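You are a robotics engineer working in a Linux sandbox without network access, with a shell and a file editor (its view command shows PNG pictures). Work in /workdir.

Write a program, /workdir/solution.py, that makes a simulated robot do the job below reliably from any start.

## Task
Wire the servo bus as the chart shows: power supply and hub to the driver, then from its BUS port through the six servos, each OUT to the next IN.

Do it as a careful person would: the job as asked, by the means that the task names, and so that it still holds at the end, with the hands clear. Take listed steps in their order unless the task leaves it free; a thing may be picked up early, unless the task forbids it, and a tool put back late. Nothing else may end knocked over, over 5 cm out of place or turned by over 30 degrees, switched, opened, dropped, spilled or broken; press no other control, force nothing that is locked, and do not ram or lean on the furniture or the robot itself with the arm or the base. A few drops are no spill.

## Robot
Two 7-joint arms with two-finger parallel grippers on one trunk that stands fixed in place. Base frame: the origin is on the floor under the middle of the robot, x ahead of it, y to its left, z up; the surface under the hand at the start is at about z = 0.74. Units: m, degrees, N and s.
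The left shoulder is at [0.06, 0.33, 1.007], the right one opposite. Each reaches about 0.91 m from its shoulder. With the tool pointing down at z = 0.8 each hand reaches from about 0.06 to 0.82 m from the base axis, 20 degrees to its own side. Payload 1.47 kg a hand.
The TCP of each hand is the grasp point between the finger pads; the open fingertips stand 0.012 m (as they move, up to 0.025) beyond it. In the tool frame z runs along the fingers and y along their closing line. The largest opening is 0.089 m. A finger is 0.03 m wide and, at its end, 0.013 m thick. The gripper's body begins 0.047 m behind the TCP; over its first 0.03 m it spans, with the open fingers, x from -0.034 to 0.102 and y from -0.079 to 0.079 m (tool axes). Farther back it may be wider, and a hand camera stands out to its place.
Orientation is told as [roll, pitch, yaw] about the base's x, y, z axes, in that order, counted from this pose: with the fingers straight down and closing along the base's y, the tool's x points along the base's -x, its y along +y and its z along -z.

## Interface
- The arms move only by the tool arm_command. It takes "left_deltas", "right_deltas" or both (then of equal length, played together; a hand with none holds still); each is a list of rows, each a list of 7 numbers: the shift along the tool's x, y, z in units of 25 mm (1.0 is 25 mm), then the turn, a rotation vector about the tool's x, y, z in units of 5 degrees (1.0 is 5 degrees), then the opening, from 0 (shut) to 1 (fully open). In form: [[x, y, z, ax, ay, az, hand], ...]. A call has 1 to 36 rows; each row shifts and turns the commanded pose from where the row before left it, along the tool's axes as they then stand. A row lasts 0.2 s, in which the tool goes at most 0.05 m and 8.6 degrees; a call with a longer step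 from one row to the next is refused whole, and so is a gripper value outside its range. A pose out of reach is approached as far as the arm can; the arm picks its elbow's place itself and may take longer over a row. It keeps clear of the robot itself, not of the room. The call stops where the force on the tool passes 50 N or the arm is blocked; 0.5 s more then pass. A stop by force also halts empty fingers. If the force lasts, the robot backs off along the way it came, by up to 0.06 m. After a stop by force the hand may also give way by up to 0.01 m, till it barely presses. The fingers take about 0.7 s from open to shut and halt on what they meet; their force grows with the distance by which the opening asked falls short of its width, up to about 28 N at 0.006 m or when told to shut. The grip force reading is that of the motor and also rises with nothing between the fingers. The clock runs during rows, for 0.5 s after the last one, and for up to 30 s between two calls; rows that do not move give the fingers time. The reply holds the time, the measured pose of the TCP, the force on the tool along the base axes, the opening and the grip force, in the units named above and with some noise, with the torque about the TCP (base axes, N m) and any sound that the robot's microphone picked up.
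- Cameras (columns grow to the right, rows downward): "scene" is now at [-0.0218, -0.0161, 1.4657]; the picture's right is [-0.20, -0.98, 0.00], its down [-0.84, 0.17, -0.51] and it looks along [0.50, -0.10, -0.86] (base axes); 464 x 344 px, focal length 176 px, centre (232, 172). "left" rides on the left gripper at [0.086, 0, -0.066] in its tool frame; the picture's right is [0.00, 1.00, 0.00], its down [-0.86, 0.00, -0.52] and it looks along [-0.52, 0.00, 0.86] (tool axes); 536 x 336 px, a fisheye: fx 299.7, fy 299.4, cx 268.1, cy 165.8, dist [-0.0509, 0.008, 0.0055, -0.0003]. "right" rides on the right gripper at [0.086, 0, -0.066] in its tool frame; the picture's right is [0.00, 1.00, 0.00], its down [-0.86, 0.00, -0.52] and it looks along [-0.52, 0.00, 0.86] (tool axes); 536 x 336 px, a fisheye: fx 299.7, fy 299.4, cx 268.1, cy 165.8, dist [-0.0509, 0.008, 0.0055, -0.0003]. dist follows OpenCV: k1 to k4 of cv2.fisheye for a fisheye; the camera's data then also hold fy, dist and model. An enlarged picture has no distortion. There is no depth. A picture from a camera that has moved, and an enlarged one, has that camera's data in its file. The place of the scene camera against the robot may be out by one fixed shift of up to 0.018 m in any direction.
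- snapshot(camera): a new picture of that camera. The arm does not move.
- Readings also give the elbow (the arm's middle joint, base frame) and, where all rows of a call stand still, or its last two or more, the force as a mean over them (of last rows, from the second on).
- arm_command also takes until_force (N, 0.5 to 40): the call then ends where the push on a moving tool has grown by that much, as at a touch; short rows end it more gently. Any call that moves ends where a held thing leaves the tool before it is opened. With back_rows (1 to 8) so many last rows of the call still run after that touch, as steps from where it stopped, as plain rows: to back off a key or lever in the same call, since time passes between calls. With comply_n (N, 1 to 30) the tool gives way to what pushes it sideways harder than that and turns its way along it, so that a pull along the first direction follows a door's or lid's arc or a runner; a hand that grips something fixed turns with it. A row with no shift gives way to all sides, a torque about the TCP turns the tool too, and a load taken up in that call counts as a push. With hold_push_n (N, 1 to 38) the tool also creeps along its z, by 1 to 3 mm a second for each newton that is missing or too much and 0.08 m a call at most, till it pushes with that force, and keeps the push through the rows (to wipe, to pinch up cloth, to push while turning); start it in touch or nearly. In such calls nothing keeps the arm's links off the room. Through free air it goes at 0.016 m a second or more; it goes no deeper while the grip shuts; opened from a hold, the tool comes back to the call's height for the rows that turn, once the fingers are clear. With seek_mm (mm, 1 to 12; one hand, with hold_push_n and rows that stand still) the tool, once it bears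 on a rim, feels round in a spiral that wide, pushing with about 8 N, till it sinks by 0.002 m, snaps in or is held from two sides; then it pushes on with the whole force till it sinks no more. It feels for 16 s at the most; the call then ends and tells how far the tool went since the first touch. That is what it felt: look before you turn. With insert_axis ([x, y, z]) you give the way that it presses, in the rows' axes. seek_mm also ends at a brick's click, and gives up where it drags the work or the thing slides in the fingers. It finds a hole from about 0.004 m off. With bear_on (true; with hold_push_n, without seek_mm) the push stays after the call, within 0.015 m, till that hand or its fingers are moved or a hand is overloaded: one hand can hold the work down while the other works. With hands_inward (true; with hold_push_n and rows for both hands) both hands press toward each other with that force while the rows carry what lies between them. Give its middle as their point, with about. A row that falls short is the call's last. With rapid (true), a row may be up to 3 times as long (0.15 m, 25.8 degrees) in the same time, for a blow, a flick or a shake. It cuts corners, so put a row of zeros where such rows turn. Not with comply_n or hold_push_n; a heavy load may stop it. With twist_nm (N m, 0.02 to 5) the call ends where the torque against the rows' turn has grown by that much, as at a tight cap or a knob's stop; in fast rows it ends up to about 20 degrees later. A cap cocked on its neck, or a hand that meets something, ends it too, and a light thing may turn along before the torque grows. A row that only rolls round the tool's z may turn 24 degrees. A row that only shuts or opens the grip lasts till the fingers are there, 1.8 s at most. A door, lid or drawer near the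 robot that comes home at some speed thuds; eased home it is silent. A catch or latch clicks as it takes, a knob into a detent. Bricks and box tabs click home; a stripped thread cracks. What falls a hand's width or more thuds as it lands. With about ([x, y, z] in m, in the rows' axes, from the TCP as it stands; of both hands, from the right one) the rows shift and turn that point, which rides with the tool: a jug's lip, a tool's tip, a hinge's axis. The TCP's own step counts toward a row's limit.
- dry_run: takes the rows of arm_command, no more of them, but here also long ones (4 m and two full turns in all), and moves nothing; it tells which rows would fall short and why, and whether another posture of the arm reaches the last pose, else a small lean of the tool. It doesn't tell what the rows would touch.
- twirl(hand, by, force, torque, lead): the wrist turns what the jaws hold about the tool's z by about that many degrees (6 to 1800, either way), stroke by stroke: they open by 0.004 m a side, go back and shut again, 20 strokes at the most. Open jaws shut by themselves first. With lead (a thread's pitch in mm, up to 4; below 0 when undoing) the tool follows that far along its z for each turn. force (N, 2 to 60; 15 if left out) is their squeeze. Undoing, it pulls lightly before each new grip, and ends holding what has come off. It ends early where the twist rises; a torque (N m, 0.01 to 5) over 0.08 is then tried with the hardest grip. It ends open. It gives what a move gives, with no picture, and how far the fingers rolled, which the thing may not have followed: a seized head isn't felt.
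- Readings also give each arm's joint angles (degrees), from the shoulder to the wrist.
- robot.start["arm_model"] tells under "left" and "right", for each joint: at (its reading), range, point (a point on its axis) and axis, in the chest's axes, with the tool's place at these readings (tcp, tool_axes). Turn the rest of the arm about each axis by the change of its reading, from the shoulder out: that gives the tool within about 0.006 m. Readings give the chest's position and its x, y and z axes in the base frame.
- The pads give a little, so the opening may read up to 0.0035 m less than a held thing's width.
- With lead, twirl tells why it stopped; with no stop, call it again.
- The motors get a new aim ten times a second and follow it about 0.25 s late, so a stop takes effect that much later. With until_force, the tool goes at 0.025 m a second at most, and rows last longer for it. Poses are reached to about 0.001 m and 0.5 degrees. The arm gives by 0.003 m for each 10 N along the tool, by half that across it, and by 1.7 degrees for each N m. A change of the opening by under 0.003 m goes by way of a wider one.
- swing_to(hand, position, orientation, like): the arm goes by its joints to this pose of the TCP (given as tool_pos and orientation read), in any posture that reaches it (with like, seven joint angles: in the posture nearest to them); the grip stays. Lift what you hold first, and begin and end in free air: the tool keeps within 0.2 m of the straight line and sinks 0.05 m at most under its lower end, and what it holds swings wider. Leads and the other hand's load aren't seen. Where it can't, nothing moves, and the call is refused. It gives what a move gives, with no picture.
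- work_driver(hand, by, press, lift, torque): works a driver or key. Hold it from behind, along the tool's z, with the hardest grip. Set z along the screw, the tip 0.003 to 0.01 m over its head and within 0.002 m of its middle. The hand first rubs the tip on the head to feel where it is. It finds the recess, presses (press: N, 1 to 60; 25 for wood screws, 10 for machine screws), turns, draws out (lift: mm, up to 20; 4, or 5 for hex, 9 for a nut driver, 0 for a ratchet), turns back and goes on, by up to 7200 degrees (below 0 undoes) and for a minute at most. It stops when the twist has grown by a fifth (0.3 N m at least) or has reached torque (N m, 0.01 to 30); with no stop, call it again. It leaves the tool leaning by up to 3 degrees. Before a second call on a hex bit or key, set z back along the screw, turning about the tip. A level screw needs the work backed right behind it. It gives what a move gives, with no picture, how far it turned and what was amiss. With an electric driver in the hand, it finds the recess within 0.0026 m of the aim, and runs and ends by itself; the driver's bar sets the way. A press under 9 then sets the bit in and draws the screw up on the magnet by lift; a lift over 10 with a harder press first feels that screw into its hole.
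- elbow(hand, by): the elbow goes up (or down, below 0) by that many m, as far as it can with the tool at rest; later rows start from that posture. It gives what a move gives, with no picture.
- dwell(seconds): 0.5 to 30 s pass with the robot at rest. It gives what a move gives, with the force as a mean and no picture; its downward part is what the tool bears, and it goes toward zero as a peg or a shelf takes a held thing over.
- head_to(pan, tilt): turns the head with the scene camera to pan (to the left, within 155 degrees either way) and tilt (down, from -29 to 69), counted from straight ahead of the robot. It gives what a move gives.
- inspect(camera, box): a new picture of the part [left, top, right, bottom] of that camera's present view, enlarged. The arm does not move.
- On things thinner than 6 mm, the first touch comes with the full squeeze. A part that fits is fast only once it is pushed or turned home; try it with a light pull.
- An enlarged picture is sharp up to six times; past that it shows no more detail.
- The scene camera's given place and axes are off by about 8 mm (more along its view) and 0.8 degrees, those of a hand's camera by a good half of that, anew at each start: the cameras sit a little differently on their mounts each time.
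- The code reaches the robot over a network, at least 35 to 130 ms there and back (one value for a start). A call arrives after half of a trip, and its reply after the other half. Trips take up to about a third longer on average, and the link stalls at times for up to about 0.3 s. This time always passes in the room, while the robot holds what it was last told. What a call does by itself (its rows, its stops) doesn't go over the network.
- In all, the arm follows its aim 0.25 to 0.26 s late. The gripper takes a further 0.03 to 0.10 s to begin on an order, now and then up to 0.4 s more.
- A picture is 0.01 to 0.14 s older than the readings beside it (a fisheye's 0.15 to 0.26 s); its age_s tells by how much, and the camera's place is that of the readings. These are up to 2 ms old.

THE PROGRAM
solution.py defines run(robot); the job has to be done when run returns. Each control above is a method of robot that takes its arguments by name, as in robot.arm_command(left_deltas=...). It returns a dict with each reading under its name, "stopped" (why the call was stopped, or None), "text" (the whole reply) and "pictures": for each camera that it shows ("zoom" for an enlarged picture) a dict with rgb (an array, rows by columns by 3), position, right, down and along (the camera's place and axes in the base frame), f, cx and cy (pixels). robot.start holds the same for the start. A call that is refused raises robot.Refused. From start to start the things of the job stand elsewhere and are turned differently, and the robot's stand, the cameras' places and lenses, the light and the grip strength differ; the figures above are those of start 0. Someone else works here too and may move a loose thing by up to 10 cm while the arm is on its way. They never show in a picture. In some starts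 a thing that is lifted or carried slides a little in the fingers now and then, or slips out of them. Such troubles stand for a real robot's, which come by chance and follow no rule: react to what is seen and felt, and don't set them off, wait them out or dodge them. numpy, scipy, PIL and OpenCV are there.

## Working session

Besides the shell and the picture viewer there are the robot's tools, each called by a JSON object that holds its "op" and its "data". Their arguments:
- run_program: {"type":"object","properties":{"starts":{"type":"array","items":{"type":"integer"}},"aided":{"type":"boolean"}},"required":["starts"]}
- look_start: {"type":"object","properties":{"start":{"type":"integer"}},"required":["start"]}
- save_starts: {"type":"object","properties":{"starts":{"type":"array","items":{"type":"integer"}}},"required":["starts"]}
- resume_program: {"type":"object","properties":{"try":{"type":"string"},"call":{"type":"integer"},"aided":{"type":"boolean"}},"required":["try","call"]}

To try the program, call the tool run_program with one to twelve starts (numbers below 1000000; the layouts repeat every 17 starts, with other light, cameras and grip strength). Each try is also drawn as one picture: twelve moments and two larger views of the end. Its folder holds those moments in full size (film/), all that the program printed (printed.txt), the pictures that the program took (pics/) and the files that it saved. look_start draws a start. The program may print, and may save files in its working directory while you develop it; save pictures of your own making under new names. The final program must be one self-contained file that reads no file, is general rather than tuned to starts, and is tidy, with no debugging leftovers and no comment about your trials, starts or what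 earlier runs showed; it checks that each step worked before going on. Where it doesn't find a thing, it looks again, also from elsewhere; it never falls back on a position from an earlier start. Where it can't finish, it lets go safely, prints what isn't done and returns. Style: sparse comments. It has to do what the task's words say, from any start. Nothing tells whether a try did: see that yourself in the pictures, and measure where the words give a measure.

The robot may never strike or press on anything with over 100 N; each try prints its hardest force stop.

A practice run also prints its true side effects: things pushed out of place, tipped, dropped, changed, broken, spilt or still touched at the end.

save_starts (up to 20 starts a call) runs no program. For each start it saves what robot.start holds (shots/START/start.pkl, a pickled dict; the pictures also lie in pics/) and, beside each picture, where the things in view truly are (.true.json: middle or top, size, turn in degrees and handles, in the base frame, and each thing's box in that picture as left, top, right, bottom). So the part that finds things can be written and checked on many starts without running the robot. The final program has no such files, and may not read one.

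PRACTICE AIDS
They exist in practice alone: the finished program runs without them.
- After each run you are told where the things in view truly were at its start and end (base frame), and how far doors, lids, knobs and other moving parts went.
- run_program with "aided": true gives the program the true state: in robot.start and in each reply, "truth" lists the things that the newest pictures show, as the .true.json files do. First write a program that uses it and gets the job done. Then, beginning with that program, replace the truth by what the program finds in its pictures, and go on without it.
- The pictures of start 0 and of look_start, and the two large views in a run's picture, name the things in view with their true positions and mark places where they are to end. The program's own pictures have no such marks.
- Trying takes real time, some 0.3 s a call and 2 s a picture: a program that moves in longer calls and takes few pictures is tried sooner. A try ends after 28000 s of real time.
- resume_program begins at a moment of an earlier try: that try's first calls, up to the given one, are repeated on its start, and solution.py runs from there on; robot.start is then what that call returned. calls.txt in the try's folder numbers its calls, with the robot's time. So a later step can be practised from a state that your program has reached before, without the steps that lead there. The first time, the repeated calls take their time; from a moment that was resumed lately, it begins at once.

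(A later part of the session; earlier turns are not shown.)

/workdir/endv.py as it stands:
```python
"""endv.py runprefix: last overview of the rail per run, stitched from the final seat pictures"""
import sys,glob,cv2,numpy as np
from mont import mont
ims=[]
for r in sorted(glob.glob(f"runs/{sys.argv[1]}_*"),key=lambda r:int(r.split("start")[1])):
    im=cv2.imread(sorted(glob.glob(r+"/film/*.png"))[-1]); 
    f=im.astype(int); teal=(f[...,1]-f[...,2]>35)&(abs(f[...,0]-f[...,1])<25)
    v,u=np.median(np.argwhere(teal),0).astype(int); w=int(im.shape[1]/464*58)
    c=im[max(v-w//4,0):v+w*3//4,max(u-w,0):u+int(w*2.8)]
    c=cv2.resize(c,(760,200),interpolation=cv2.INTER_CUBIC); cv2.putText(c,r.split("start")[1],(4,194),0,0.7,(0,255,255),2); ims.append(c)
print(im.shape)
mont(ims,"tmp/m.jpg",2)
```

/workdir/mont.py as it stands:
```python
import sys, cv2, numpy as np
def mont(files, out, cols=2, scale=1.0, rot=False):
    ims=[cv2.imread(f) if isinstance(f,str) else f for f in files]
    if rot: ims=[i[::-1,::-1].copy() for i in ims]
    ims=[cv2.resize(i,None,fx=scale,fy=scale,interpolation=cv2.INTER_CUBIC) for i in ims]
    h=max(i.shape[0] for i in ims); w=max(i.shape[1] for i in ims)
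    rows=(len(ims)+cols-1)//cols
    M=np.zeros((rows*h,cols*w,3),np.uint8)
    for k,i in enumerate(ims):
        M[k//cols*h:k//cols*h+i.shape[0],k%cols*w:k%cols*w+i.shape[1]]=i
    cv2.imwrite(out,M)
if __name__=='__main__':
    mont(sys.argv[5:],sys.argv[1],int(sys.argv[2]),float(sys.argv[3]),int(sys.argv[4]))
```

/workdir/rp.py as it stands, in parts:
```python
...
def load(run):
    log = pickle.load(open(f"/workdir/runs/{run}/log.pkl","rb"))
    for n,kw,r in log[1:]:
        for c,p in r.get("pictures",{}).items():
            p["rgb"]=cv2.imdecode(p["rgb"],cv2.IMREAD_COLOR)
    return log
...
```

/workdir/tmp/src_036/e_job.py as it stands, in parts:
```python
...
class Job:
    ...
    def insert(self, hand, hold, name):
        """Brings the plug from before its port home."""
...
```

{"op": "run_program", "data": {"starts": [187,189,190,192,193,194,196,198,199,200,201,203]}}

```text
start 187: the program ran to its end; ended at 11553 s after 4945 calls; force stops 0; side effects: none; picture: runs/036_start187/film.png
truly, at the start (base frame, m): power lead middle [0.383, 0.282, 0.743]; power plug middle [0.474, 0.279, 0.746], turned -107.0 degrees; power plug middle [0.46, 0.233, 0.746], turned -107.0 degrees; usb lead middle [0.406, 0.162, 0.743]; usb plug middle [0.494, 0.185, 0.746], turned -91.0 degrees; usb plug middle [0.494, 0.137, 0.746], turned -91.0 degrees; servo lead middle [0.368, 0.125, 0.744]; servo plug middle [0.434, 0.157, 0.746], turned -83.0 degrees; servo plug middle [0.438, 0.108, 0.746], turned -83.0 degrees; servo lead middle [0.43, -0.034, 0.743]; servo plug middle [0.487, -0.025, 0.746], turned -80.0 degrees; servo plug middle [0.496, -0.072, 0.746], turned -80.0 degrees; servo lead middle [0.334, -0.085, 0.743]; servo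 plug middle [0.393, -0.042, 0.746], turned -73.0 degrees; servo plug middle [0.407, -0.088, 0.746], turned -73.0 degrees; servo lead middle [0.279, -0.169, 0.743]
truly, at the end (base frame, m): power lead middle [0.434, 0.247, 0.758]; power plug middle [0.514, 0.32, 0.774], turned -90.0 degrees; power plug middle [0.514, 0.175, 0.774], turned -90.0 degrees; usb lead middle [0.43, 0.185, 0.758]; usb plug middle [0.513, 0.24, 0.774], turned -89.0 degrees; usb plug middle [0.513, 0.135, 0.774], turned -91.0 degrees; servo lead middle [0.444, -0.38, 0.767]; servo plug middle [0.512, -0.351, 0.774], turned -90.0 degrees; servo plug middle [0.512, -0.411, 0.774], turned -90.0 degrees; servo lead middle [0.452, -0.006, 0.77]; servo plug middle [0.512, 0.001, 0.774], turned -90.0 degrees; servo plug middle [0.512, -0.058, 0.774], turned -92.0 degrees; servo lead middle [0.445, 0.062, 0.766]; servo plug middle [0.513, 0.095, 0.774], turned -90.0 degrees; servo plug middle [0.512, 0.029, 0.774], turned -90.0 degrees; servo lead middle [0.444, -0.117, 0.769]
Interrupted: servo 5 OUT to servo 6 IN could not be plugged in.

start 189: the program ran to its end; ended at 1379 s after 639 calls; force stops 0; side effects: none; picture: runs/036_start189/film.png
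truly, at the start (base frame, m): power lead middle [0.308, 0.293, 0.743]; power plug middle [0.397, 0.313, 0.746], turned -93.0 degrees; power plug middle [0.395, 0.265, 0.746], turned -93.0 degrees; usb lead middle [0.33, 0.114, 0.743]; usb plug middle [0.389, 0.183, 0.746], turned -56.0 degrees; usb plug middle [0.416, 0.144, 0.746], turned -56.0 degrees; servo lead middle [0.422, 0.148, 0.743]; servo plug middle [0.487, 0.18, 0.746], turned -83.0 degrees; servo plug middle [0.494, 0.133, 0.746], turned -82.0 degrees; servo lead middle [0.352, -0.012, 0.743]; servo plug middle [0.422, 0.005, 0.746], turned -96.0 degrees; servo plug middle [0.417, -0.043, 0.746], turned -96.0 degrees; servo lead middle [0.382, -0.177, 0.743]; servo plug middle [0.432, -0.124, 0.746], turned -63.0 degrees; servo plug middle [0.454, -0.167, 0.746], turned -63.0 degrees; servo lead middle [0.31, -0.237, 0.743]
truly, at the end (base frame, m): power lead middle [0.434, 0.197, 0.759]; power plug middle [0.514, 0.27, 0.774], turned -90.0 degrees; power plug middle [0.513, 0.125, 0.775], turned -90.0 degrees; usb lead middle [0.429, 0.138, 0.759]; usb plug middle [0.514, 0.19, 0.774], turned -90.0 degrees; usb plug middle [0.514, 0.085, 0.774], turned -90.0 degrees; servo lead middle [0.462, -0.012, 0.758]; servo plug middle [0.512, 0.044, 0.774], turned -90.0 degrees; servo plug middle [0.512, -0.021, 0.774], turned -91.0 degrees; servo lead middle [0.444, -0.079, 0.77]; servo plug middle [0.512, -0.049, 0.775], turned -90.0 degrees; servo plug middle [0.512, -0.109, 0.774], turned -90.0 degrees; servo lead middle [0.445, -0.171, 0.766]; servo plug middle [0.512, -0.137, 0.774], turned -90.0 degrees; servo plug middle [0.512, -0.197, 0.775], turned -90.0 degrees; servo lead middle [0.444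, -0.255, 0.769]

start 190: the program ran to its end; ended at 1597 s after 693 calls; force stops 0; side effects: none; picture: runs/036_start190/film.png
truly, at the start (base frame, m): power lead middle [0.381, 0.249, 0.743]; power plug middle [0.467, 0.277, 0.746], turned -87.0 degrees; power plug middle [0.469, 0.229, 0.746], turned -87.0 degrees; usb lead middle [0.418, 0.124, 0.743]; usb plug middle [0.505, 0.152, 0.746], turned -88.0 degrees; usb plug middle [0.506, 0.104, 0.746], turned -87.0 degrees; servo lead middle [0.383, 0.083, 0.744]; servo plug middle [0.451, 0.112, 0.746], turned -87.0 degrees; servo plug middle [0.453, 0.062, 0.746], turned -85.0 degrees; servo lead middle [0.469, 0.029, 0.743]; servo plug middle [0.534, 0.06, 0.746], turned -83.0 degrees; servo plug middle [0.54, 0.013, 0.746], turned -83.0 degrees; servo lead middle [0.457, -0.16, 0.743]; servo plug middle [0.516, -0.117, 0.746], turned -73.0 degrees; servo plug middle [0.53, -0.163, 0.746], turned -73.0 degrees; servo lead middle [0.407, -0.289, 0.743]
truly, at the end (base frame, m): power lead middle [0.484, 0.147, 0.759]; power plug middle [0.564, 0.22, 0.774], turned -90.0 degrees; power plug middle [0.564, 0.075, 0.774], turned -90.0 degrees; usb lead middle [0.481, 0.093, 0.758]; usb plug middle [0.564, 0.14, 0.774], turned -90.0 degrees; usb plug middle [0.564, 0.035, 0.774], turned -90.0 degrees; servo lead middle [0.495, -0.48, 0.766]; servo plug middle [0.562, -0.451, 0.774], turned -90.0 degrees; servo plug middle [0.562, -0.511, 0.774], turned -90.0 degrees; servo lead middle [0.495, -0.127, 0.762]; servo plug middle [0.562, -0.1, 0.773], turned -90.0 degrees; servo plug middle [0.562, -0.159, 0.774], turned -92.0 degrees; servo lead middle [0.494, -0.038, 0.768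]; servo plug middle [0.562, -0.005, 0.774], turned -90.0 degrees; servo plug middle [0.562, -0.071, 0.774], turned -90.0 degrees; servo lead middle [0.494, -0.217, 0.768]

start 192: the program ran to its end; ended at 1056 s after 491 calls; force stops 0; side effects: none; picture: runs/036_start192/film.png
truly, at the start (base frame, m): power lead middle [0.484, 0.28, 0.743]; power plug middle [0.572, 0.303, 0.746], turned -91.0 degrees; power plug middle [0.572, 0.255, 0.746], turned -91.0 degrees; usb lead middle [0.488, 0.186, 0.743]; usb plug middle [0.573, 0.218, 0.746], turned -85.0 degrees; usb plug middle [0.577, 0.17, 0.746], turned -85.0 degrees; servo lead middle [0.496, 0.087, 0.743]; servo plug middle [0.554, 0.131, 0.746], turned -72.0 degrees; servo plug middle [0.569, 0.085, 0.746], turned -72.0 degrees; servo lead middle [0.566, 0.085, 0.743]; servo plug middle [0.63, 0.12, 0.746], turned -80.0 degrees; servo plug middle [0.638, 0.073, 0.746], turned -80.0 degrees; servo lead middle [0.579, -0.148, 0.743]; servo plug middle [0.641, -0.11, 0.746], turned -78.0 degrees; servo plug middle [0.651, -0.157, 0.746], turned -78.0 degrees; servo lead middle [0.436, -0.133, 0.743]
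truly, at the end (base frame, m): power lead middle [0.584, 0.247, 0.759]; power plug middle [0.663, 0.32, 0.774], turned -89.0 degrees; power plug middle [0.664, 0.175, 0.774], turned -90.0 degrees; usb lead middle [0.579, 0.188, 0.759]; usb plug middle [0.664, 0.24, 0.774], turned -90.0 degrees; usb plug middle [0.663, 0.135, 0.774], turned -90.0 degrees; servo lead middle [0.596, 0.052, 0.768]; servo plug middle [0.662, 0.095, 0.774], turned -89.0 degrees; servo plug middle [0.662, 0.029, 0.774], turned -89.0 degrees; servo lead middle [0.598, -0.014, 0.766]; servo plug middle [0.662, 0.001, 0.774], turned -90.0 degrees; servo plug middle [0.662, -0.059, 0.774], turned -91.0 degrees; servo lead middle [0.594, -0.117, 0.769]; servo plug middle [0.662, -0.087, 0.774], turned -90.0 degrees; servo plug middle [0.662, -0.147, 0.774], turned -90.0 degrees; servo lead middle [0.594, -0.205, 0.767]

start 193: the program ran to its end; ended at 1028 s after 484 calls; force stops 0; side effects: none; picture: runs/036_start193/film.png
truly, at the start (base frame, m): power lead middle [0.514, 0.336, 0.743]; power plug middle [0.604, 0.325, 0.746], turned -112.0 degrees; power plug middle [0.586, 0.28, 0.746], turned -112.0 degrees; usb lead middle [0.511, 0.149, 0.743]; usb plug middle [0.593, 0.187, 0.746], turned -81.0 degrees; usb plug middle [0.601, 0.14, 0.746], turned -81.0 degrees; servo lead middle [0.576, 0.046, 0.743]; servo plug middle [0.644, 0.074, 0.746], turned -86.0 degrees; servo plug middle [0.647, 0.026, 0.746], turned -86.0 degrees; servo lead middle [0.565, -0.04, 0.743]; servo plug middle [0.637, -0.028, 0.746], turned -100.0 degrees; servo plug middle [0.629, -0.076, 0.746], turned -100.0 degrees; servo lead middle [0.433, -0.139, 0.743]; servo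 plug middle [0.488, -0.091, 0.746], turned -68.0 degrees; servo plug middle [0.506, -0.136, 0.746], turned -68.0 degrees; servo lead middle [0.523, -0.239, 0.743]
truly, at the end (base frame, m): power lead middle [0.584, 0.197, 0.757]; power plug middle [0.664, 0.27, 0.774], turned -90.0 degrees; power plug middle [0.664, 0.125, 0.774], turned -90.0 degrees; usb lead middle [0.58, 0.138, 0.759]; usb plug middle [0.663, 0.189, 0.774], turned -90.0 degrees; usb plug middle [0.664, 0.085, 0.774], turned -90.0 degrees; servo lead middle [0.595, 0.011, 0.766]; servo plug middle [0.662, 0.045, 0.774], turned -91.0 degrees; servo plug middle [0.662, -0.021, 0.774], turned -90.0 degrees; servo lead middle [0.594, -0.077, 0.768]; servo plug middle [0.662, -0.049, 0.774], turned -90.0 degrees; servo plug middle [0.662, -0.109, 0.774], turned -90.0 degrees; servo lead middle [0.594, -0.342, 0.767]; servo plug middle [0.662, -0.313, 0.774], turned -90.0 degrees; servo plug middle [0.662, -0.373, 0.774], turned -91.0 degrees; servo lead middle [0.594, -0.167, 0.77]

start 194: the program ran to its end; ended at 1378 s after 584 calls; force stops 0; side effects: none; picture: runs/036_start194/film.png
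truly, at the start (base frame, m): power lead middle [0.449, 0.305, 0.743]; power plug middle [0.524, 0.356, 0.746], turned -71.0 degrees; power plug middle [0.54, 0.31, 0.746], turned -71.0 degrees; usb lead middle [0.348, 0.186, 0.742]; usb plug middle [0.436, 0.168, 0.746], turned -118.0 degrees; usb plug middle [0.417, 0.124, 0.746], turned -117.0 degrees; servo lead middle [0.432, 0.128, 0.743]; servo plug middle [0.496, 0.163, 0.746], turned -79.0 degrees; servo plug middle [0.504, 0.115, 0.746], turned -80.0 degrees; servo lead middle [0.348, -0.036, 0.743]; servo plug middle [0.415, -0.008, 0.746], turned -86.0 degrees; servo plug middle [0.418, -0.056, 0.746], turned -86.0 degrees; servo lead middle [0.455, -0.083, 0.743]; servo plug middle [0.53, -0.068, 0.746], turned -108.0 degrees; servo plug middle [0.515, -0.114, 0.746], turned -108.0 degrees; servo lead middle [0.306, -0.193, 0.743]
truly, at the end (base frame, m): power lead middle [0.484, 0.197, 0.759]; power plug middle [0.564, 0.27, 0.775], turned -90.0 degrees; power plug middle [0.563, 0.125, 0.774], turned -90.0 degrees; usb lead middle [0.481, 0.144, 0.759]; usb plug middle [0.563, 0.19, 0.774], turned -90.0 degrees; usb plug middle [0.563, 0.085, 0.774], turned -91.0 degrees; servo lead middle [0.497, 0.0, 0.768]; servo plug middle [0.563, 0.045, 0.774], turned -90.0 degrees; servo plug middle [0.562, -0.021, 0.774], turned -90.0 degrees; servo lead middle [0.496, -0.067, 0.765]; servo plug middle [0.56, -0.048, 0.775], turned -92.0 degrees; servo plug middle [0.562, -0.109, 0.774], turned -91.0 degrees; servo lead middle [0.496, -0.178, 0.767]; servo plug middle [0.562, -0.137, 0.774], turned -90.0 degrees; servo plug middle [0.562, -0.197, 0.774], turned -90.0 degrees; servo lead middle [0.494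, -0.255, 0.769]

start 196: the program ran to its end; ended at 1289 s after 583 calls; force stops 0; side effects: none; picture: runs/036_start196/film.png
truly, at the start (base frame, m): power lead middle [0.392, 0.307, 0.742]; power plug middle [0.464, 0.315, 0.746], turned -73.0 degrees; power plug middle [0.478, 0.269, 0.746], turned -73.0 degrees; usb lead middle [0.3, 0.285, 0.743]; usb plug middle [0.391, 0.288, 0.746], turned -104.0 degrees; usb plug middle [0.38, 0.242, 0.746], turned -104.0 degrees; servo lead middle [0.328, 0.169, 0.743]; servo plug middle [0.4, 0.175, 0.746], turned -104.0 degrees; servo plug middle [0.389, 0.129, 0.746], turned -104.0 degrees; servo lead middle [0.417, 0.099, 0.743]; servo plug middle [0.494, 0.1, 0.746], turned -125.0 degrees; servo plug middle [0.466, 0.061, 0.746], turned -125.0 degrees; servo lead middle [0.413, 0.02, 0.743]; servo plug middle [0.484, 0.005, 0.746], turned -121.0 degrees; servo plug middle [0.459, -0.036, 0.746], turned -121.0 degrees; servo lead middle [0.403, -0.155, 0.743]
truly, at the end (base frame, m): power lead middle [0.44, 0.311, 0.759]; power plug middle [0.514, 0.37, 0.774], turned -90.0 degrees; power plug middle [0.514, 0.225, 0.774], turned -90.0 degrees; usb lead middle [0.43, 0.237, 0.759]; usb plug middle [0.514, 0.29, 0.774], turned -90.0 degrees; usb plug middle [0.514, 0.185, 0.774], turned -90.0 degrees; servo lead middle [0.444, -0.331, 0.769]; servo plug middle [0.512, -0.301, 0.774], turned -90.0 degrees; servo plug middle [0.512, -0.361, 0.774], turned -90.0 degrees; servo lead middle [0.449, 0.095, 0.768]; servo plug middle [0.512, 0.145, 0.775], turned -90.0 degrees; servo plug middle [0.512, 0.079, 0.774], turned -91.0 degrees; servo lead middle [0.444, 0.021, 0.771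]; servo plug middle [0.512, 0.051, 0.775], turned -90.0 degrees; servo plug middle [0.512, -0.009, 0.775], turned -90.0 degrees; servo lead middle [0.446, -0.055, 0.769]

start 198: the program ran to its end; ended at 1095 s after 502 calls; force stops 0; side effects: none; picture: runs/036_start198/film.png
truly, at the start (base frame, m): power lead middle [0.576, 0.337, 0.743]; power plug middle [0.665, 0.355, 0.746], turned -93.0 degrees; power plug middle [0.662, 0.308, 0.746], turned -93.0 degrees; usb lead middle [0.602, 0.227, 0.743]; usb plug middle [0.693, 0.232, 0.746], turned -103.0 degrees; usb plug middle [0.683, 0.185, 0.746], turned -103.0 degrees; servo lead middle [0.573, 0.107, 0.743]; servo plug middle [0.635, 0.146, 0.746], turned -77.0 degrees; servo plug middle [0.646, 0.099, 0.746], turned -77.0 degrees; servo lead middle [0.502, 0.01, 0.743]; servo plug middle [0.57, 0.039, 0.746], turned -86.0 degrees; servo plug middle [0.573, -0.009, 0.746], turned -86.0 degrees; servo lead middle [0.551, -0.088, 0.743]; servo plug middle [0.62, -0.063, 0.746], turned -89.0 degrees; servo plug middle [0.621, -0.111, 0.746], turned -89.0 degrees; servo lead middle [0.504, -0.211, 0.743]
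truly, at the end (base frame, m): power lead middle [0.634, 0.247, 0.758]; power plug middle [0.714, 0.32, 0.774], turned -90.0 degrees; power plug middle [0.713, 0.175, 0.775], turned -90.0 degrees; usb lead middle [0.63, 0.191, 0.758]; usb plug middle [0.714, 0.24, 0.774], turned -90.0 degrees; usb plug middle [0.714, 0.135, 0.774], turned -90.0 degrees; servo lead middle [0.644, 0.062, 0.768]; servo plug middle [0.712, 0.094, 0.774], turned -90.0 degrees; servo plug middle [0.712, 0.029, 0.774], turned -91.0 degrees; servo lead middle [0.644, -0.116, 0.768]; servo plug middle [0.712, -0.087, 0.774], turned -90.0 degrees; servo plug middle [0.712, -0.147, 0.774], turned -90.0 degrees; servo lead middle [0.645, -0.029, 0.765]; servo plug middle [0.713, 0.0, 0.774], turned -90.0 degrees; servo plug middle [0.712, -0.059, 0.774], turned -90.0 degrees; servo lead middle [0.644, -0.205, 0.768]

start 199: the program ran to its end; ended at 1017 s after 471 calls; force stops 0; side effects: none; picture: runs/036_start199/film.png
truly, at the start (base frame, m): power lead middle [0.34, 0.183, 0.743]; power plug middle [0.429, 0.203, 0.746], turned -93.0 degrees; power plug middle [0.427, 0.155, 0.746], turned -93.0 degrees; usb lead middle [0.337, 0.072, 0.743]; usb plug middle [0.42, 0.107, 0.746], turned -83.0 degrees; usb plug middle [0.428, 0.058, 0.746], turned -83.0 degrees; servo lead middle [0.452, 0.069, 0.743]; servo plug middle [0.497, 0.126, 0.746], turned -57.0 degrees; servo plug middle [0.523, 0.086, 0.746], turned -57.0 degrees; servo lead middle [0.347, -0.034, 0.743]; servo plug middle [0.406, 0.009, 0.746], turned -72.0 degrees; servo plug middle [0.42, -0.037, 0.746], turned -72.0 degrees; servo lead middle [0.447, -0.126, 0.743]; servo plug middle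 [0.514, -0.097, 0.746], turned -86.0 degrees; servo plug middle [0.518, -0.145, 0.746], turned -86.0 degrees; servo lead middle [0.37, -0.268, 0.743]
truly, at the end (base frame, m): power lead middle [0.484, 0.197, 0.759]; power plug middle [0.564, 0.27, 0.775], turned -90.0 degrees; power plug middle [0.564, 0.125, 0.774], turned -90.0 degrees; usb lead middle [0.479, 0.137, 0.76]; usb plug middle [0.564, 0.19, 0.774], turned -90.0 degrees; usb plug middle [0.563, 0.085, 0.774], turned -90.0 degrees; servo lead middle [0.495, 0.013, 0.767]; servo plug middle [0.563, 0.045, 0.774], turned -90.0 degrees; servo plug middle [0.562, -0.021, 0.774], turned -90.0 degrees; servo lead middle [0.494, -0.431, 0.767]; servo plug middle [0.562, -0.401, 0.774], turned -90.0 degrees; servo plug middle [0.562, -0.461, 0.774], turned -90.0 degrees; servo lead middle [0.494, -0.078, 0.769]; servo plug middle [0.562, -0.049, 0.774], turned -90.0 degrees; servo plug middle [0.562, -0.109, 0.774], turned -91.0 degrees; servo lead middle [0.494, -0.255, 0.768]

start 200: the program ran to its end; ended at 1108 s after 509 calls; force stops 0; side effects: none; picture: runs/036_start200/film.png
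truly, at the start (base frame, m): power lead middle [0.392, 0.359, 0.743]; power plug middle [0.482, 0.372, 0.746], turned -97.0 degrees; power plug middle [0.476, 0.324, 0.746], turned -97.0 degrees; usb lead middle [0.38, 0.238, 0.743]; usb plug middle [0.471, 0.231, 0.746], turned -109.0 degrees; usb plug middle [0.455, 0.186, 0.746], turned -109.0 degrees; servo lead middle [0.464, 0.089, 0.745]; servo plug middle [0.523, 0.128, 0.746], turned -72.0 degrees; servo plug middle [0.538, 0.083, 0.746], turned -72.0 degrees; servo lead middle [0.391, 0.075, 0.743]; servo plug middle [0.458, 0.103, 0.746], turned -86.0 degrees; servo plug middle [0.461, 0.055, 0.746], turned -86.0 degrees; servo lead middle [0.429, -0.064, 0.743]; servo plug middle [0.501, -0.078, 0.746], turned -120.0 degrees; servo plug middle [0.477, -0.12, 0.746], turned -120.0 degrees; servo lead middle [0.448, -0.17, 0.743]
truly, at the end (base frame, m): power lead middle [0.484, 0.247, 0.757]; power plug middle [0.564, 0.32, 0.774], turned -90.0 degrees; power plug middle [0.564, 0.175, 0.774], turned -90.0 degrees; usb lead middle [0.479, 0.188, 0.759]; usb plug middle [0.563, 0.24, 0.774], turned -90.0 degrees; usb plug middle [0.563, 0.135, 0.774], turned -90.0 degrees; servo lead middle [0.494, 0.069, 0.771]; servo plug middle [0.562, 0.095, 0.774], turned -90.0 degrees; servo plug middle [0.562, 0.03, 0.774], turned -94.0 degrees; servo lead middle [0.494, -0.381, 0.768]; servo plug middle [0.562, -0.351, 0.774], turned -90.0 degrees; servo plug middle [0.562, -0.411, 0.774], turned -90.0 degrees; servo lead middle [0.494, -0.028, 0.767]; servo plug middle [0.563, 0.001, 0.774], turned -90.0 degrees; servo plug middle [0.562, -0.059, 0.774], turned -90.0 degrees; servo lead middle [0.494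, -0.117, 0.768]

start 201: the program ran to its end; ended at 1473 s after 618 calls; force stops 0; side effects: none; picture: runs/036_start201/film.png
truly, at the start (base frame, m): power lead middle [0.538, 0.251, 0.743]; power plug middle [0.627, 0.267, 0.746], turned -95.0 degrees; power plug middle [0.623, 0.22, 0.746], turned -95.0 degrees; usb lead middle [0.573, 0.111, 0.743]; usb plug middle [0.638, 0.174, 0.746], turned -61.0 degrees; usb plug middle [0.662, 0.132, 0.746], turned -61.0 degrees; servo lead middle [0.564, 0.042, 0.743]; servo plug middle [0.628, 0.072, 0.746], turned -82.0 degrees; servo plug middle [0.635, 0.039, 0.746], turned -74.0 degrees; servo lead middle [0.605, -0.03, 0.743]; servo plug middle [0.677, -0.026, 0.746], turned -106.0 degrees; servo plug middle [0.664, -0.072, 0.746], turned -106.0 degrees; servo lead middle [0.52, -0.113, 0.743]; servo plug middle [0.592, -0.124, 0.746], turned -118.0 degrees; servo plug middle [0.569, -0.166, 0.746], turned -118.0 degrees; servo lead middle [0.621, -0.276, 0.743]
truly, at the end (base frame, m): power lead middle [0.634, 0.197, 0.758]; power plug middle [0.714, 0.27, 0.774], turned -90.0 degrees; power plug middle [0.714, 0.125, 0.774], turned -90.0 degrees; usb lead middle [0.63, 0.142, 0.758]; usb plug middle [0.714, 0.19, 0.774], turned -90.0 degrees; usb plug middle [0.713, 0.084, 0.774], turned -90.0 degrees; servo lead middle [0.643, -0.079, 0.767]; servo plug middle [0.712, -0.05, 0.774], turned -90.0 degrees; servo plug middle [0.71, -0.109, 0.774], turned -90.0 degrees; servo lead middle [0.644, 0.012, 0.769]; servo plug middle [0.712, 0.044, 0.774], turned -90.0 degrees; servo plug middle [0.712, -0.021, 0.775], turned -91.0 degrees; servo lead middle [0.644, -0.166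, 0.768]; servo plug middle [0.712, -0.137, 0.774], turned -90.0 degrees; servo plug middle [0.712, -0.197, 0.774], turned -91.0 degrees; servo lead middle [0.646, -0.262, 0.762]

start 203: the program ran to its end; ended at 1167 s after 506 calls; force stops 0; side effects: none; picture: runs/036_start203/film.png
truly, at the start (base frame, m): power lead middle [0.529, 0.306, 0.743]; power plug middle [0.612, 0.343, 0.746], turned -81.0 degrees; power plug middle [0.619, 0.295, 0.746], turned -81.0 degrees; usb lead middle [0.609, 0.257, 0.742]; usb plug middle [0.703, 0.256, 0.746], turned -114.0 degrees; usb plug middle [0.684, 0.213, 0.746], turned -114.0 degrees; servo lead middle [0.633, 0.154, 0.743]; servo plug middle [0.706, 0.147, 0.746], turned -114.0 degrees; servo plug middle [0.686, 0.103, 0.746], turned -114.0 degrees; servo lead middle [0.622, -0.017, 0.743]; servo plug middle [0.67, 0.035, 0.746], turned -59.0 degrees; servo plug middle [0.695, -0.006, 0.746], turned -59.0 degrees; servo lead middle [0.525, -0.048, 0.743]; servo plug middle [0.598, -0.053, 0.746], turned -113.0 degrees; servo plug middle [0.579, -0.097, 0.746], turned -113.0 degrees; servo lead middle [0.608, -0.143, 0.743]
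truly, at the end (base frame, m): power lead middle [0.634, 0.247, 0.759]; power plug middle [0.714, 0.32, 0.774], turned -90.0 degrees; power plug middle [0.713, 0.175, 0.775], turned -90.0 degrees; usb lead middle [0.63, 0.183, 0.759]; usb plug middle [0.713, 0.239, 0.774], turned -90.0 degrees; usb plug middle [0.714, 0.135, 0.774], turned -90.0 degrees; servo lead middle [0.644, -0.381, 0.767]; servo plug middle [0.712, -0.352, 0.774], turned -90.0 degrees; servo plug middle [0.712, -0.411, 0.774], turned -90.0 degrees; servo lead middle [0.645, 0.066, 0.767]; servo plug middle [0.713, 0.094, 0.774], turned -90.0 degrees; servo plug middle [0.712, 0.029, 0.774], turned -91.0 degrees; servo lead middle [0.644, -0.029, 0.768]; servo plug middle [0.712, 0.0, 0.774], turned -90.0 degrees; servo plug middle [0.712, -0.059, 0.774], turned -90.0 degrees; servo lead middle [0.644, -0.117, 0.768]
```

```bash
cd /workdir; python3 endv.py 036; cat runs/036_start187/printed.txt | head; ls runs/036_start187 runs/036_start187/film; ls runs/036_start187/pics | wc -l; ls runs/036_start187/pics | tail -5; awk '{print $4}' runs/036_start187/calls.txt | sort | uniq -c; for r in runs/036_*; do echo $r $(wc -c < $r/printed.txt); done
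```

```text
(400, 640, 3)
Interrupted: servo 5 OUT to servo 6 IN could not be plugged in.
runs/036_start187:
calls.txt
film
film.png
pics
printed.txt
solution.py

runs/036_start187/film:
00_0s.png
01_184s.png
02_461s.png
03_1099s.png
04_2074s.png
05_2843s.png
06_3901s.png
07_4807s.png
08_6558s.png
09_8941s.png
10_9915s.png
11_11553s.png
334
701_right.png
824_right.json
824_right.png
945_right.json
945_right.png
   1849 arm_command
   1595 dry_run
     75 inspect
     89 snapshot
   1337 swing_to
runs/036_start187 64
runs/036_start189 0
runs/036_start190 0
runs/036_start192 0
runs/036_start193 0
runs/036_start194 0
runs/036_start196 0
runs/036_start198 0
runs/036_start199 0
runs/036_start200 0
runs/036_start201 0
runs/036_start203 0
```

View /workdir/tmp/m.jpg

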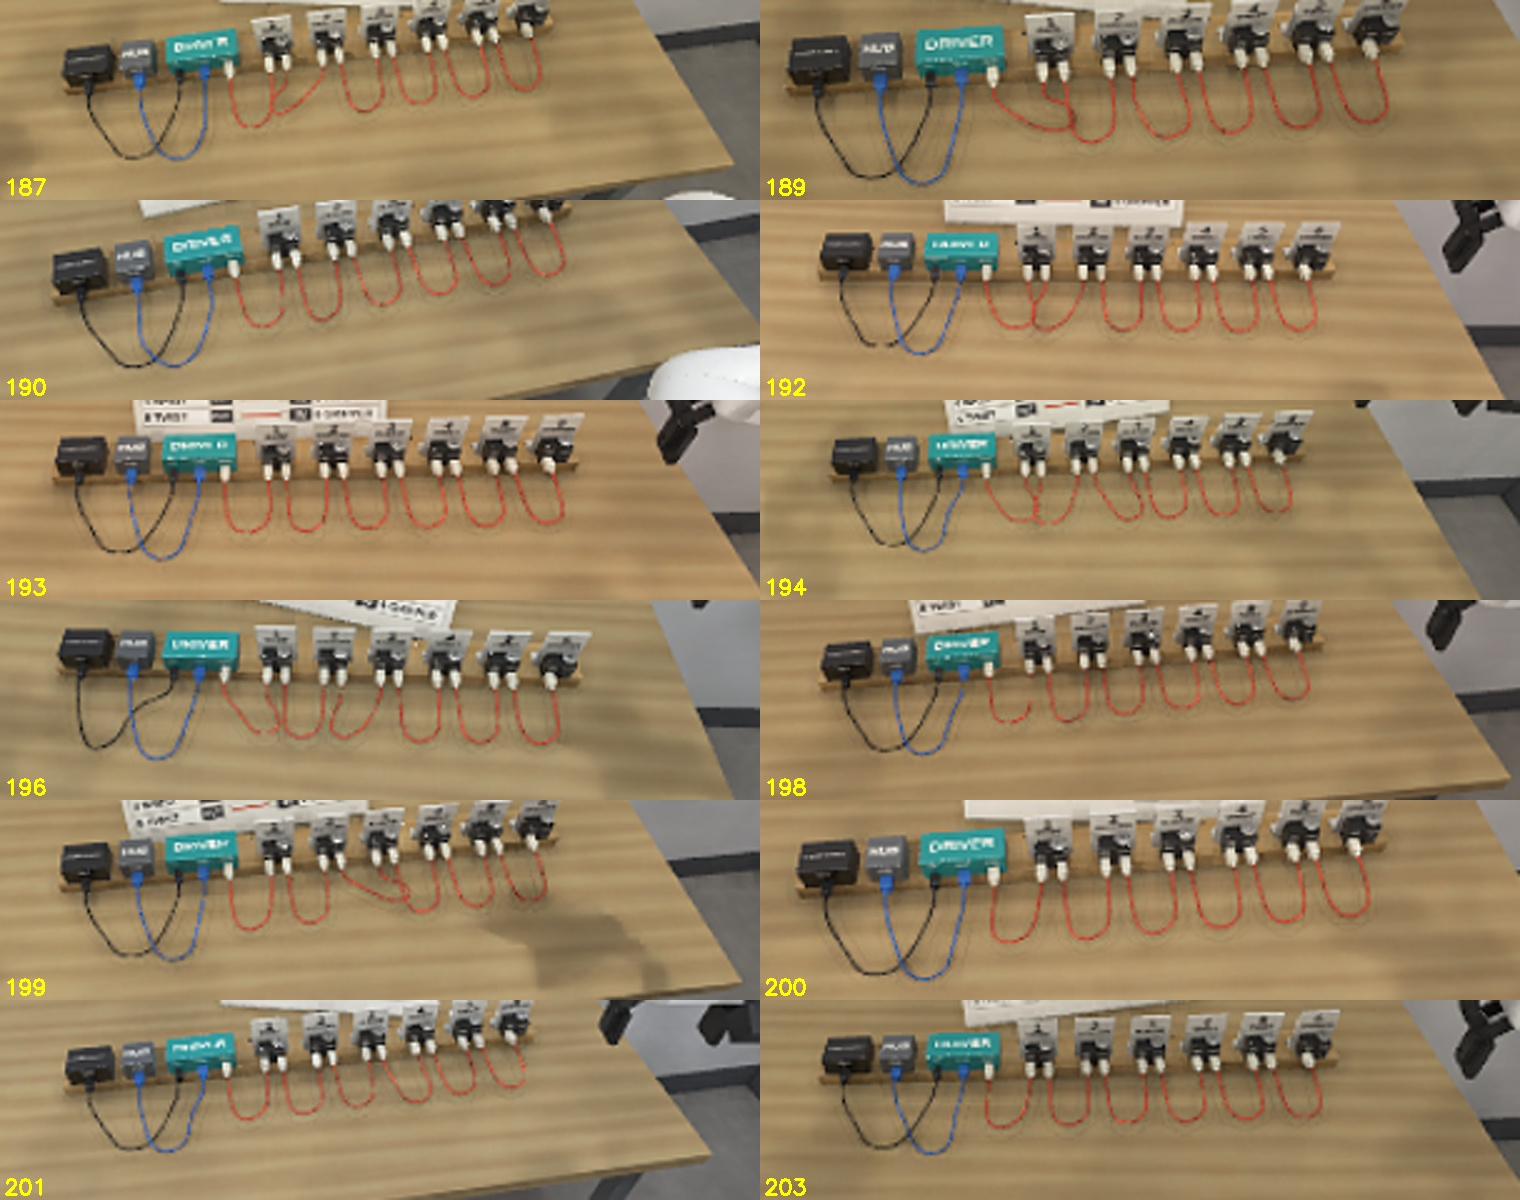

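View /workdir/runs/036_start187/film.png

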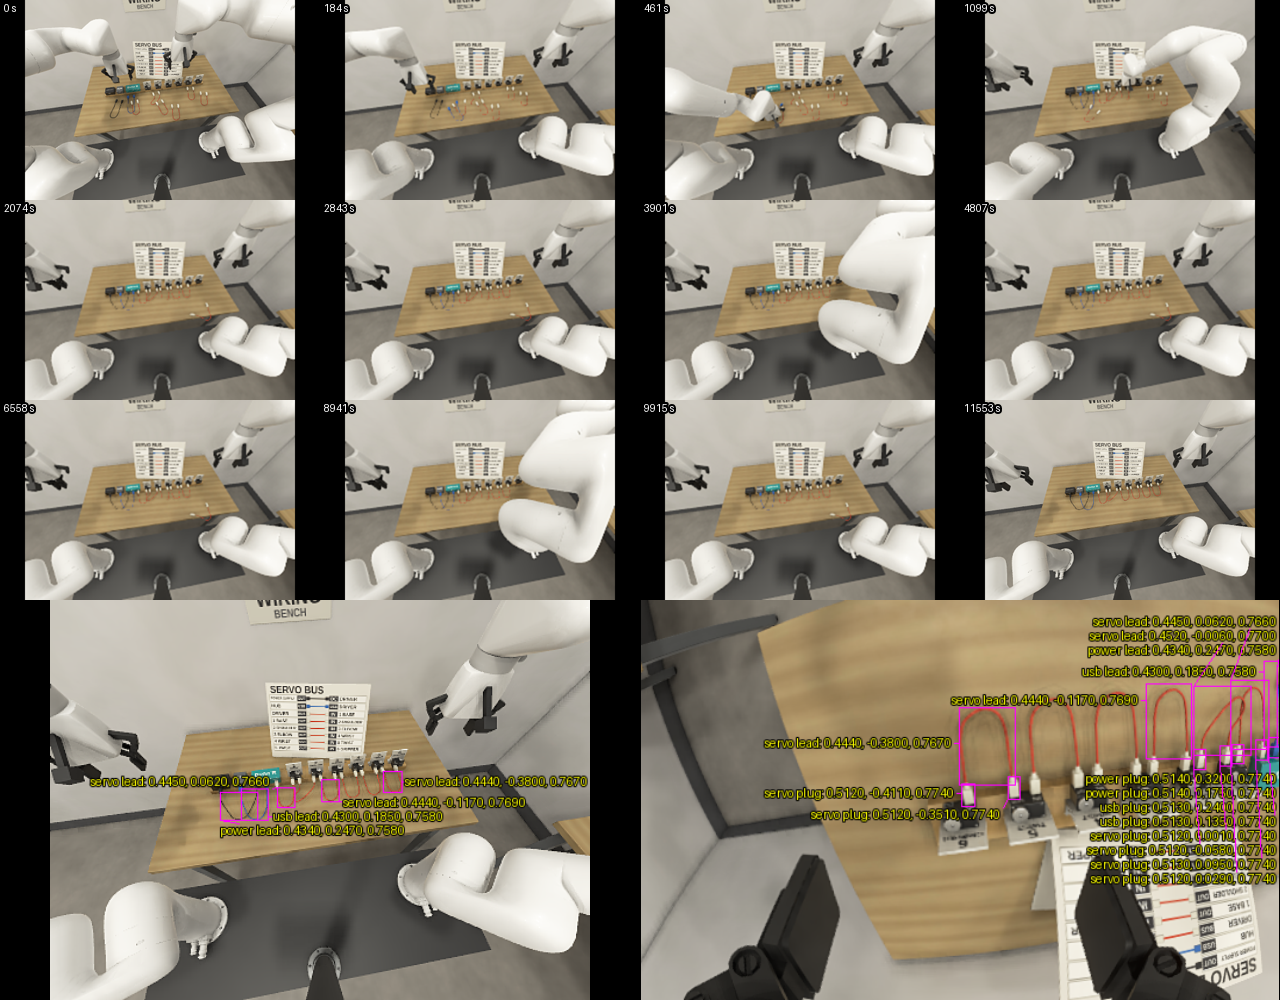

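```bash
cd /workdir; awk '{printf "%s:%s ", $1, substr($4,1,2)} NR%4000==0{print ""}' runs/036_start187/calls.txt | tr ' ' '\n' | awk -F: '$2=="sn"||$2=="in"{printf "%s%s ", $2,$1}' | fold -w 200; echo; ls runs/036_start187/pics/*.png | sed 's/.*\///' | sort -n | tr '\n' ' ' | fold -w 200; echo; for s in 194 201; do ls runs/036_start$s/pics/*.png | sed 's/.*\///' | sort -n | tail -14 | tr '\n' ' '; echo; tail -45 runs/036_start$s/calls.txt | awk '{printf "%s ", substr($4,1,2)}'; echo; done
```

```text
sn2 sn5 in8 in11 in14 in19 in22 in25 sn28 in35 in38 in41 in46 in49 in52 sn56 in59 sn70 in73 sn85 in88 sn100 in103 sn114 in117 in124 sn132 in135 in142 sn150 in153 in164 in167 sn174 in177 sn188 in191 in
197 in200 sn208 sn219 sn230 in233 in240 in243 sn250 in253 sn264 in267 sn278 sn289 in292 sn303 sn314 sn325 in330 in337 in340 in343 sn353 in356 in362 in366 sn374 in378 in384 in387 sn395 in398 in405 sn41
3 in416 in423 sn431 in434 in442 sn450 in453 in460 sn468 sn471 sn474 in477 in486 sn494 in497 in504 sn512 in515 in523 sn531 in534 in541 sn549 sn552 sn555 sn558 sn562 sn574 sn577 sn580 sn583 sn587 in590 
sn603 sn606 sn609 sn612 in615 sn627 in630 sn641 sn760 sn879 sn990 sn1105 sn1224 sn1339 sn1458 sn1577 sn1692 sn1807 sn1922 sn2041 sn2160 sn2275 sn2390 sn2509 sn2628 sn2743 sn2862 sn2979 sn3094 sn3209 s
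n3324 sn3439 sn3554 sn3669 sn3784 sn3903 sn4018 sn4137 sn4256 sn4371 sn4486 sn4601 sn4720 sn4831 sn4870 in4875 in4883 sn4893 in4896 in4903 sn4911 in4915 in4918 in4921 in4924 in4928 in4931 in4934 in494
0 in4943 
000_left.png 000_right.png 000_scene.png 002_scene.png 005_left.png 009_zoom.png 012_zoom.png 016_zoom.png 022_zoom.png 026_zoom.png 029_zoom.png 033_left.png 042_zoom.png 045_zoom.png 049_zoom.png 05
5_zoom.png 059_zoom.png 062_zoom.png 067_left.png 071_zoom.png 085_left.png 089_zoom.png 104_left.png 108_zoom.png 123_left.png 126_zoom.png 139_left.png 143_zoom.png 151_zoom.png 160_left.png 164_zoo
m.png 172_zoom.png 181_left.png 184_zoom.png 197_zoom.png 200_zoom.png 208_left.png 211_zoom.png 223_left.png 227_zoom.png 234_zoom.png 237_zoom.png 246_left.png 258_left.png 270_left.png 273_zoom.png
 281_zoom.png 284_zoom.png 292_left.png 295_zoom.png 307_left.png 310_zoom.png 322_left.png 334_left.png 337_zoom.png 349_left.png 360_left.png 372_left.png 378_zoom.png 385_zoom.png 388_zoom.png 392_
zoom.png 402_left.png 405_zoom.png 412_zoom.png 416_zoom.png 424_left.png 429_zoom.png 435_zoom.png 438_zoom.png 446_right.png 450_zoom.png 457_zoom.png 465_right.png 468_zoom.png 476_zoom.png 484_rig
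ht.png 487_zoom.png 496_zoom.png 504_right.png 507_zoom.png 514_zoom.png 523_right.png 526_right.png 529_right.png 532_zoom.png 541_zoom.png 550_right.png 553_zoom.png 560_zoom.png 568_right.png 571_z
oom.png 580_zoom.png 588_right.png 591_zoom.png 598_zoom.png 607_right.png 610_right.png 613_right.png 616_right.png 620_left.png 632_right.png 635_right.png 638_right.png 642_right.png 646_left.png 6
49_zoom.png 662_right.png 665_right.png 668_right.png 671_right.png 675_zoom.png 687_right.png 690_zoom.png 701_right.png 824_right.png 945_right.png 1059_right.png 1176_right.png 1297_right.png 1413_
right.png 1534_right.png 1655_right.png 1771_right.png 1887_right.png 2003_right.png 2123_right.png 2244_right.png 2360_right.png 2475_right.png 2595_right.png 2715_right.png 2831_right.png 2951_right
.png 3069_right.png 3184_right.png 3300_right.png 3416_right.png 3531_right.png 3647_right.png 3763_right.png 3878_right.png 3998_right.png 4113_right.png 4233_right.png 4353_right.png 4468_right.png 
4584_right.png 4699_right.png 4819_right.png 4930_right.png 4969_right.png 4974_zoom.png 4982_zoom.png 4992_right.png 4995_zoom.png 5002_zoom.png 5010_right.png 5014_zoom.png 5017_zoom.png 5020_zoom.p
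ng 5023_zoom.png 5027_zoom.png 5030_zoom.png 5033_zoom.png 5039_zoom.png 5042_zoom.png 
582_zoom.png 590_right.png 593_zoom.png 601_zoom.png 609_right.png 613_zoom.png 616_zoom.png 620_zoom.png 623_zoom.png 627_zoom.png 630_zoom.png 633_zoom.png 636_zoom.png 639_zoom.png 
ar ar ar ar ar in ar ar ar ar ar dr ar sn ar dr ar in dr ar in dr ar in dr ar in ar dr ar in dr ar in dr ar in dr ar in dr ar in ar ar 
614_zoom.png 624_right.png 627_zoom.png 635_zoom.png 643_right.png 647_zoom.png 650_zoom.png 653_zoom.png 656_zoom.png 660_zoom.png 665_zoom.png 668_zoom.png 671_zoom.png 674_zoom.png 
ar ar ar in ar ar ar ar ar dr ar sn ar dr ar in dr ar in dr ar in dr ar in ar dr ar in ar sw dr ar in dr ar in dr ar in dr ar in ar ar 
```

```bash
cd /workdir; P=runs/036_start187/pics; python3 mont.py tmp/m.jpg 3 0.95 1 $P/646_left.png $P/662_right.png $P/671_right.png $P/687_right.png $P/701_right.png $P/2003_right.png $P/4930_right.png $P/4969_right.png $P/4992_right.png; python3 mont.py tmp/m1.jpg 3 0.9 1 runs/036_start194/pics/{623,627,630}_zoom.png runs/036_start201/pics/{656,660,665}_zoom.png; python3 - <<'P'
import json,sys
sys.path.insert(0,'/workdir')
print(json.load(open('/workdir/runs/036_start187/pics/2003_right.json')))
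P
```

```text
{'position': [0.3085, -0.3811, 1.0955], 'right': [-0.0031, 1.0, -0.0008], 'down': [0.9666, 0.0032, 0.2565], 'along': [0.2565, 0.0, -0.9666], 'f': 299.7, 'cx': 268.1, 'cy': 165.8, 'fy': 299.4, 'dist': [-0.0509, 0.008, 0.0055, -0.0003], 'model': 'fisheye', 'age_s': 0.217}
```

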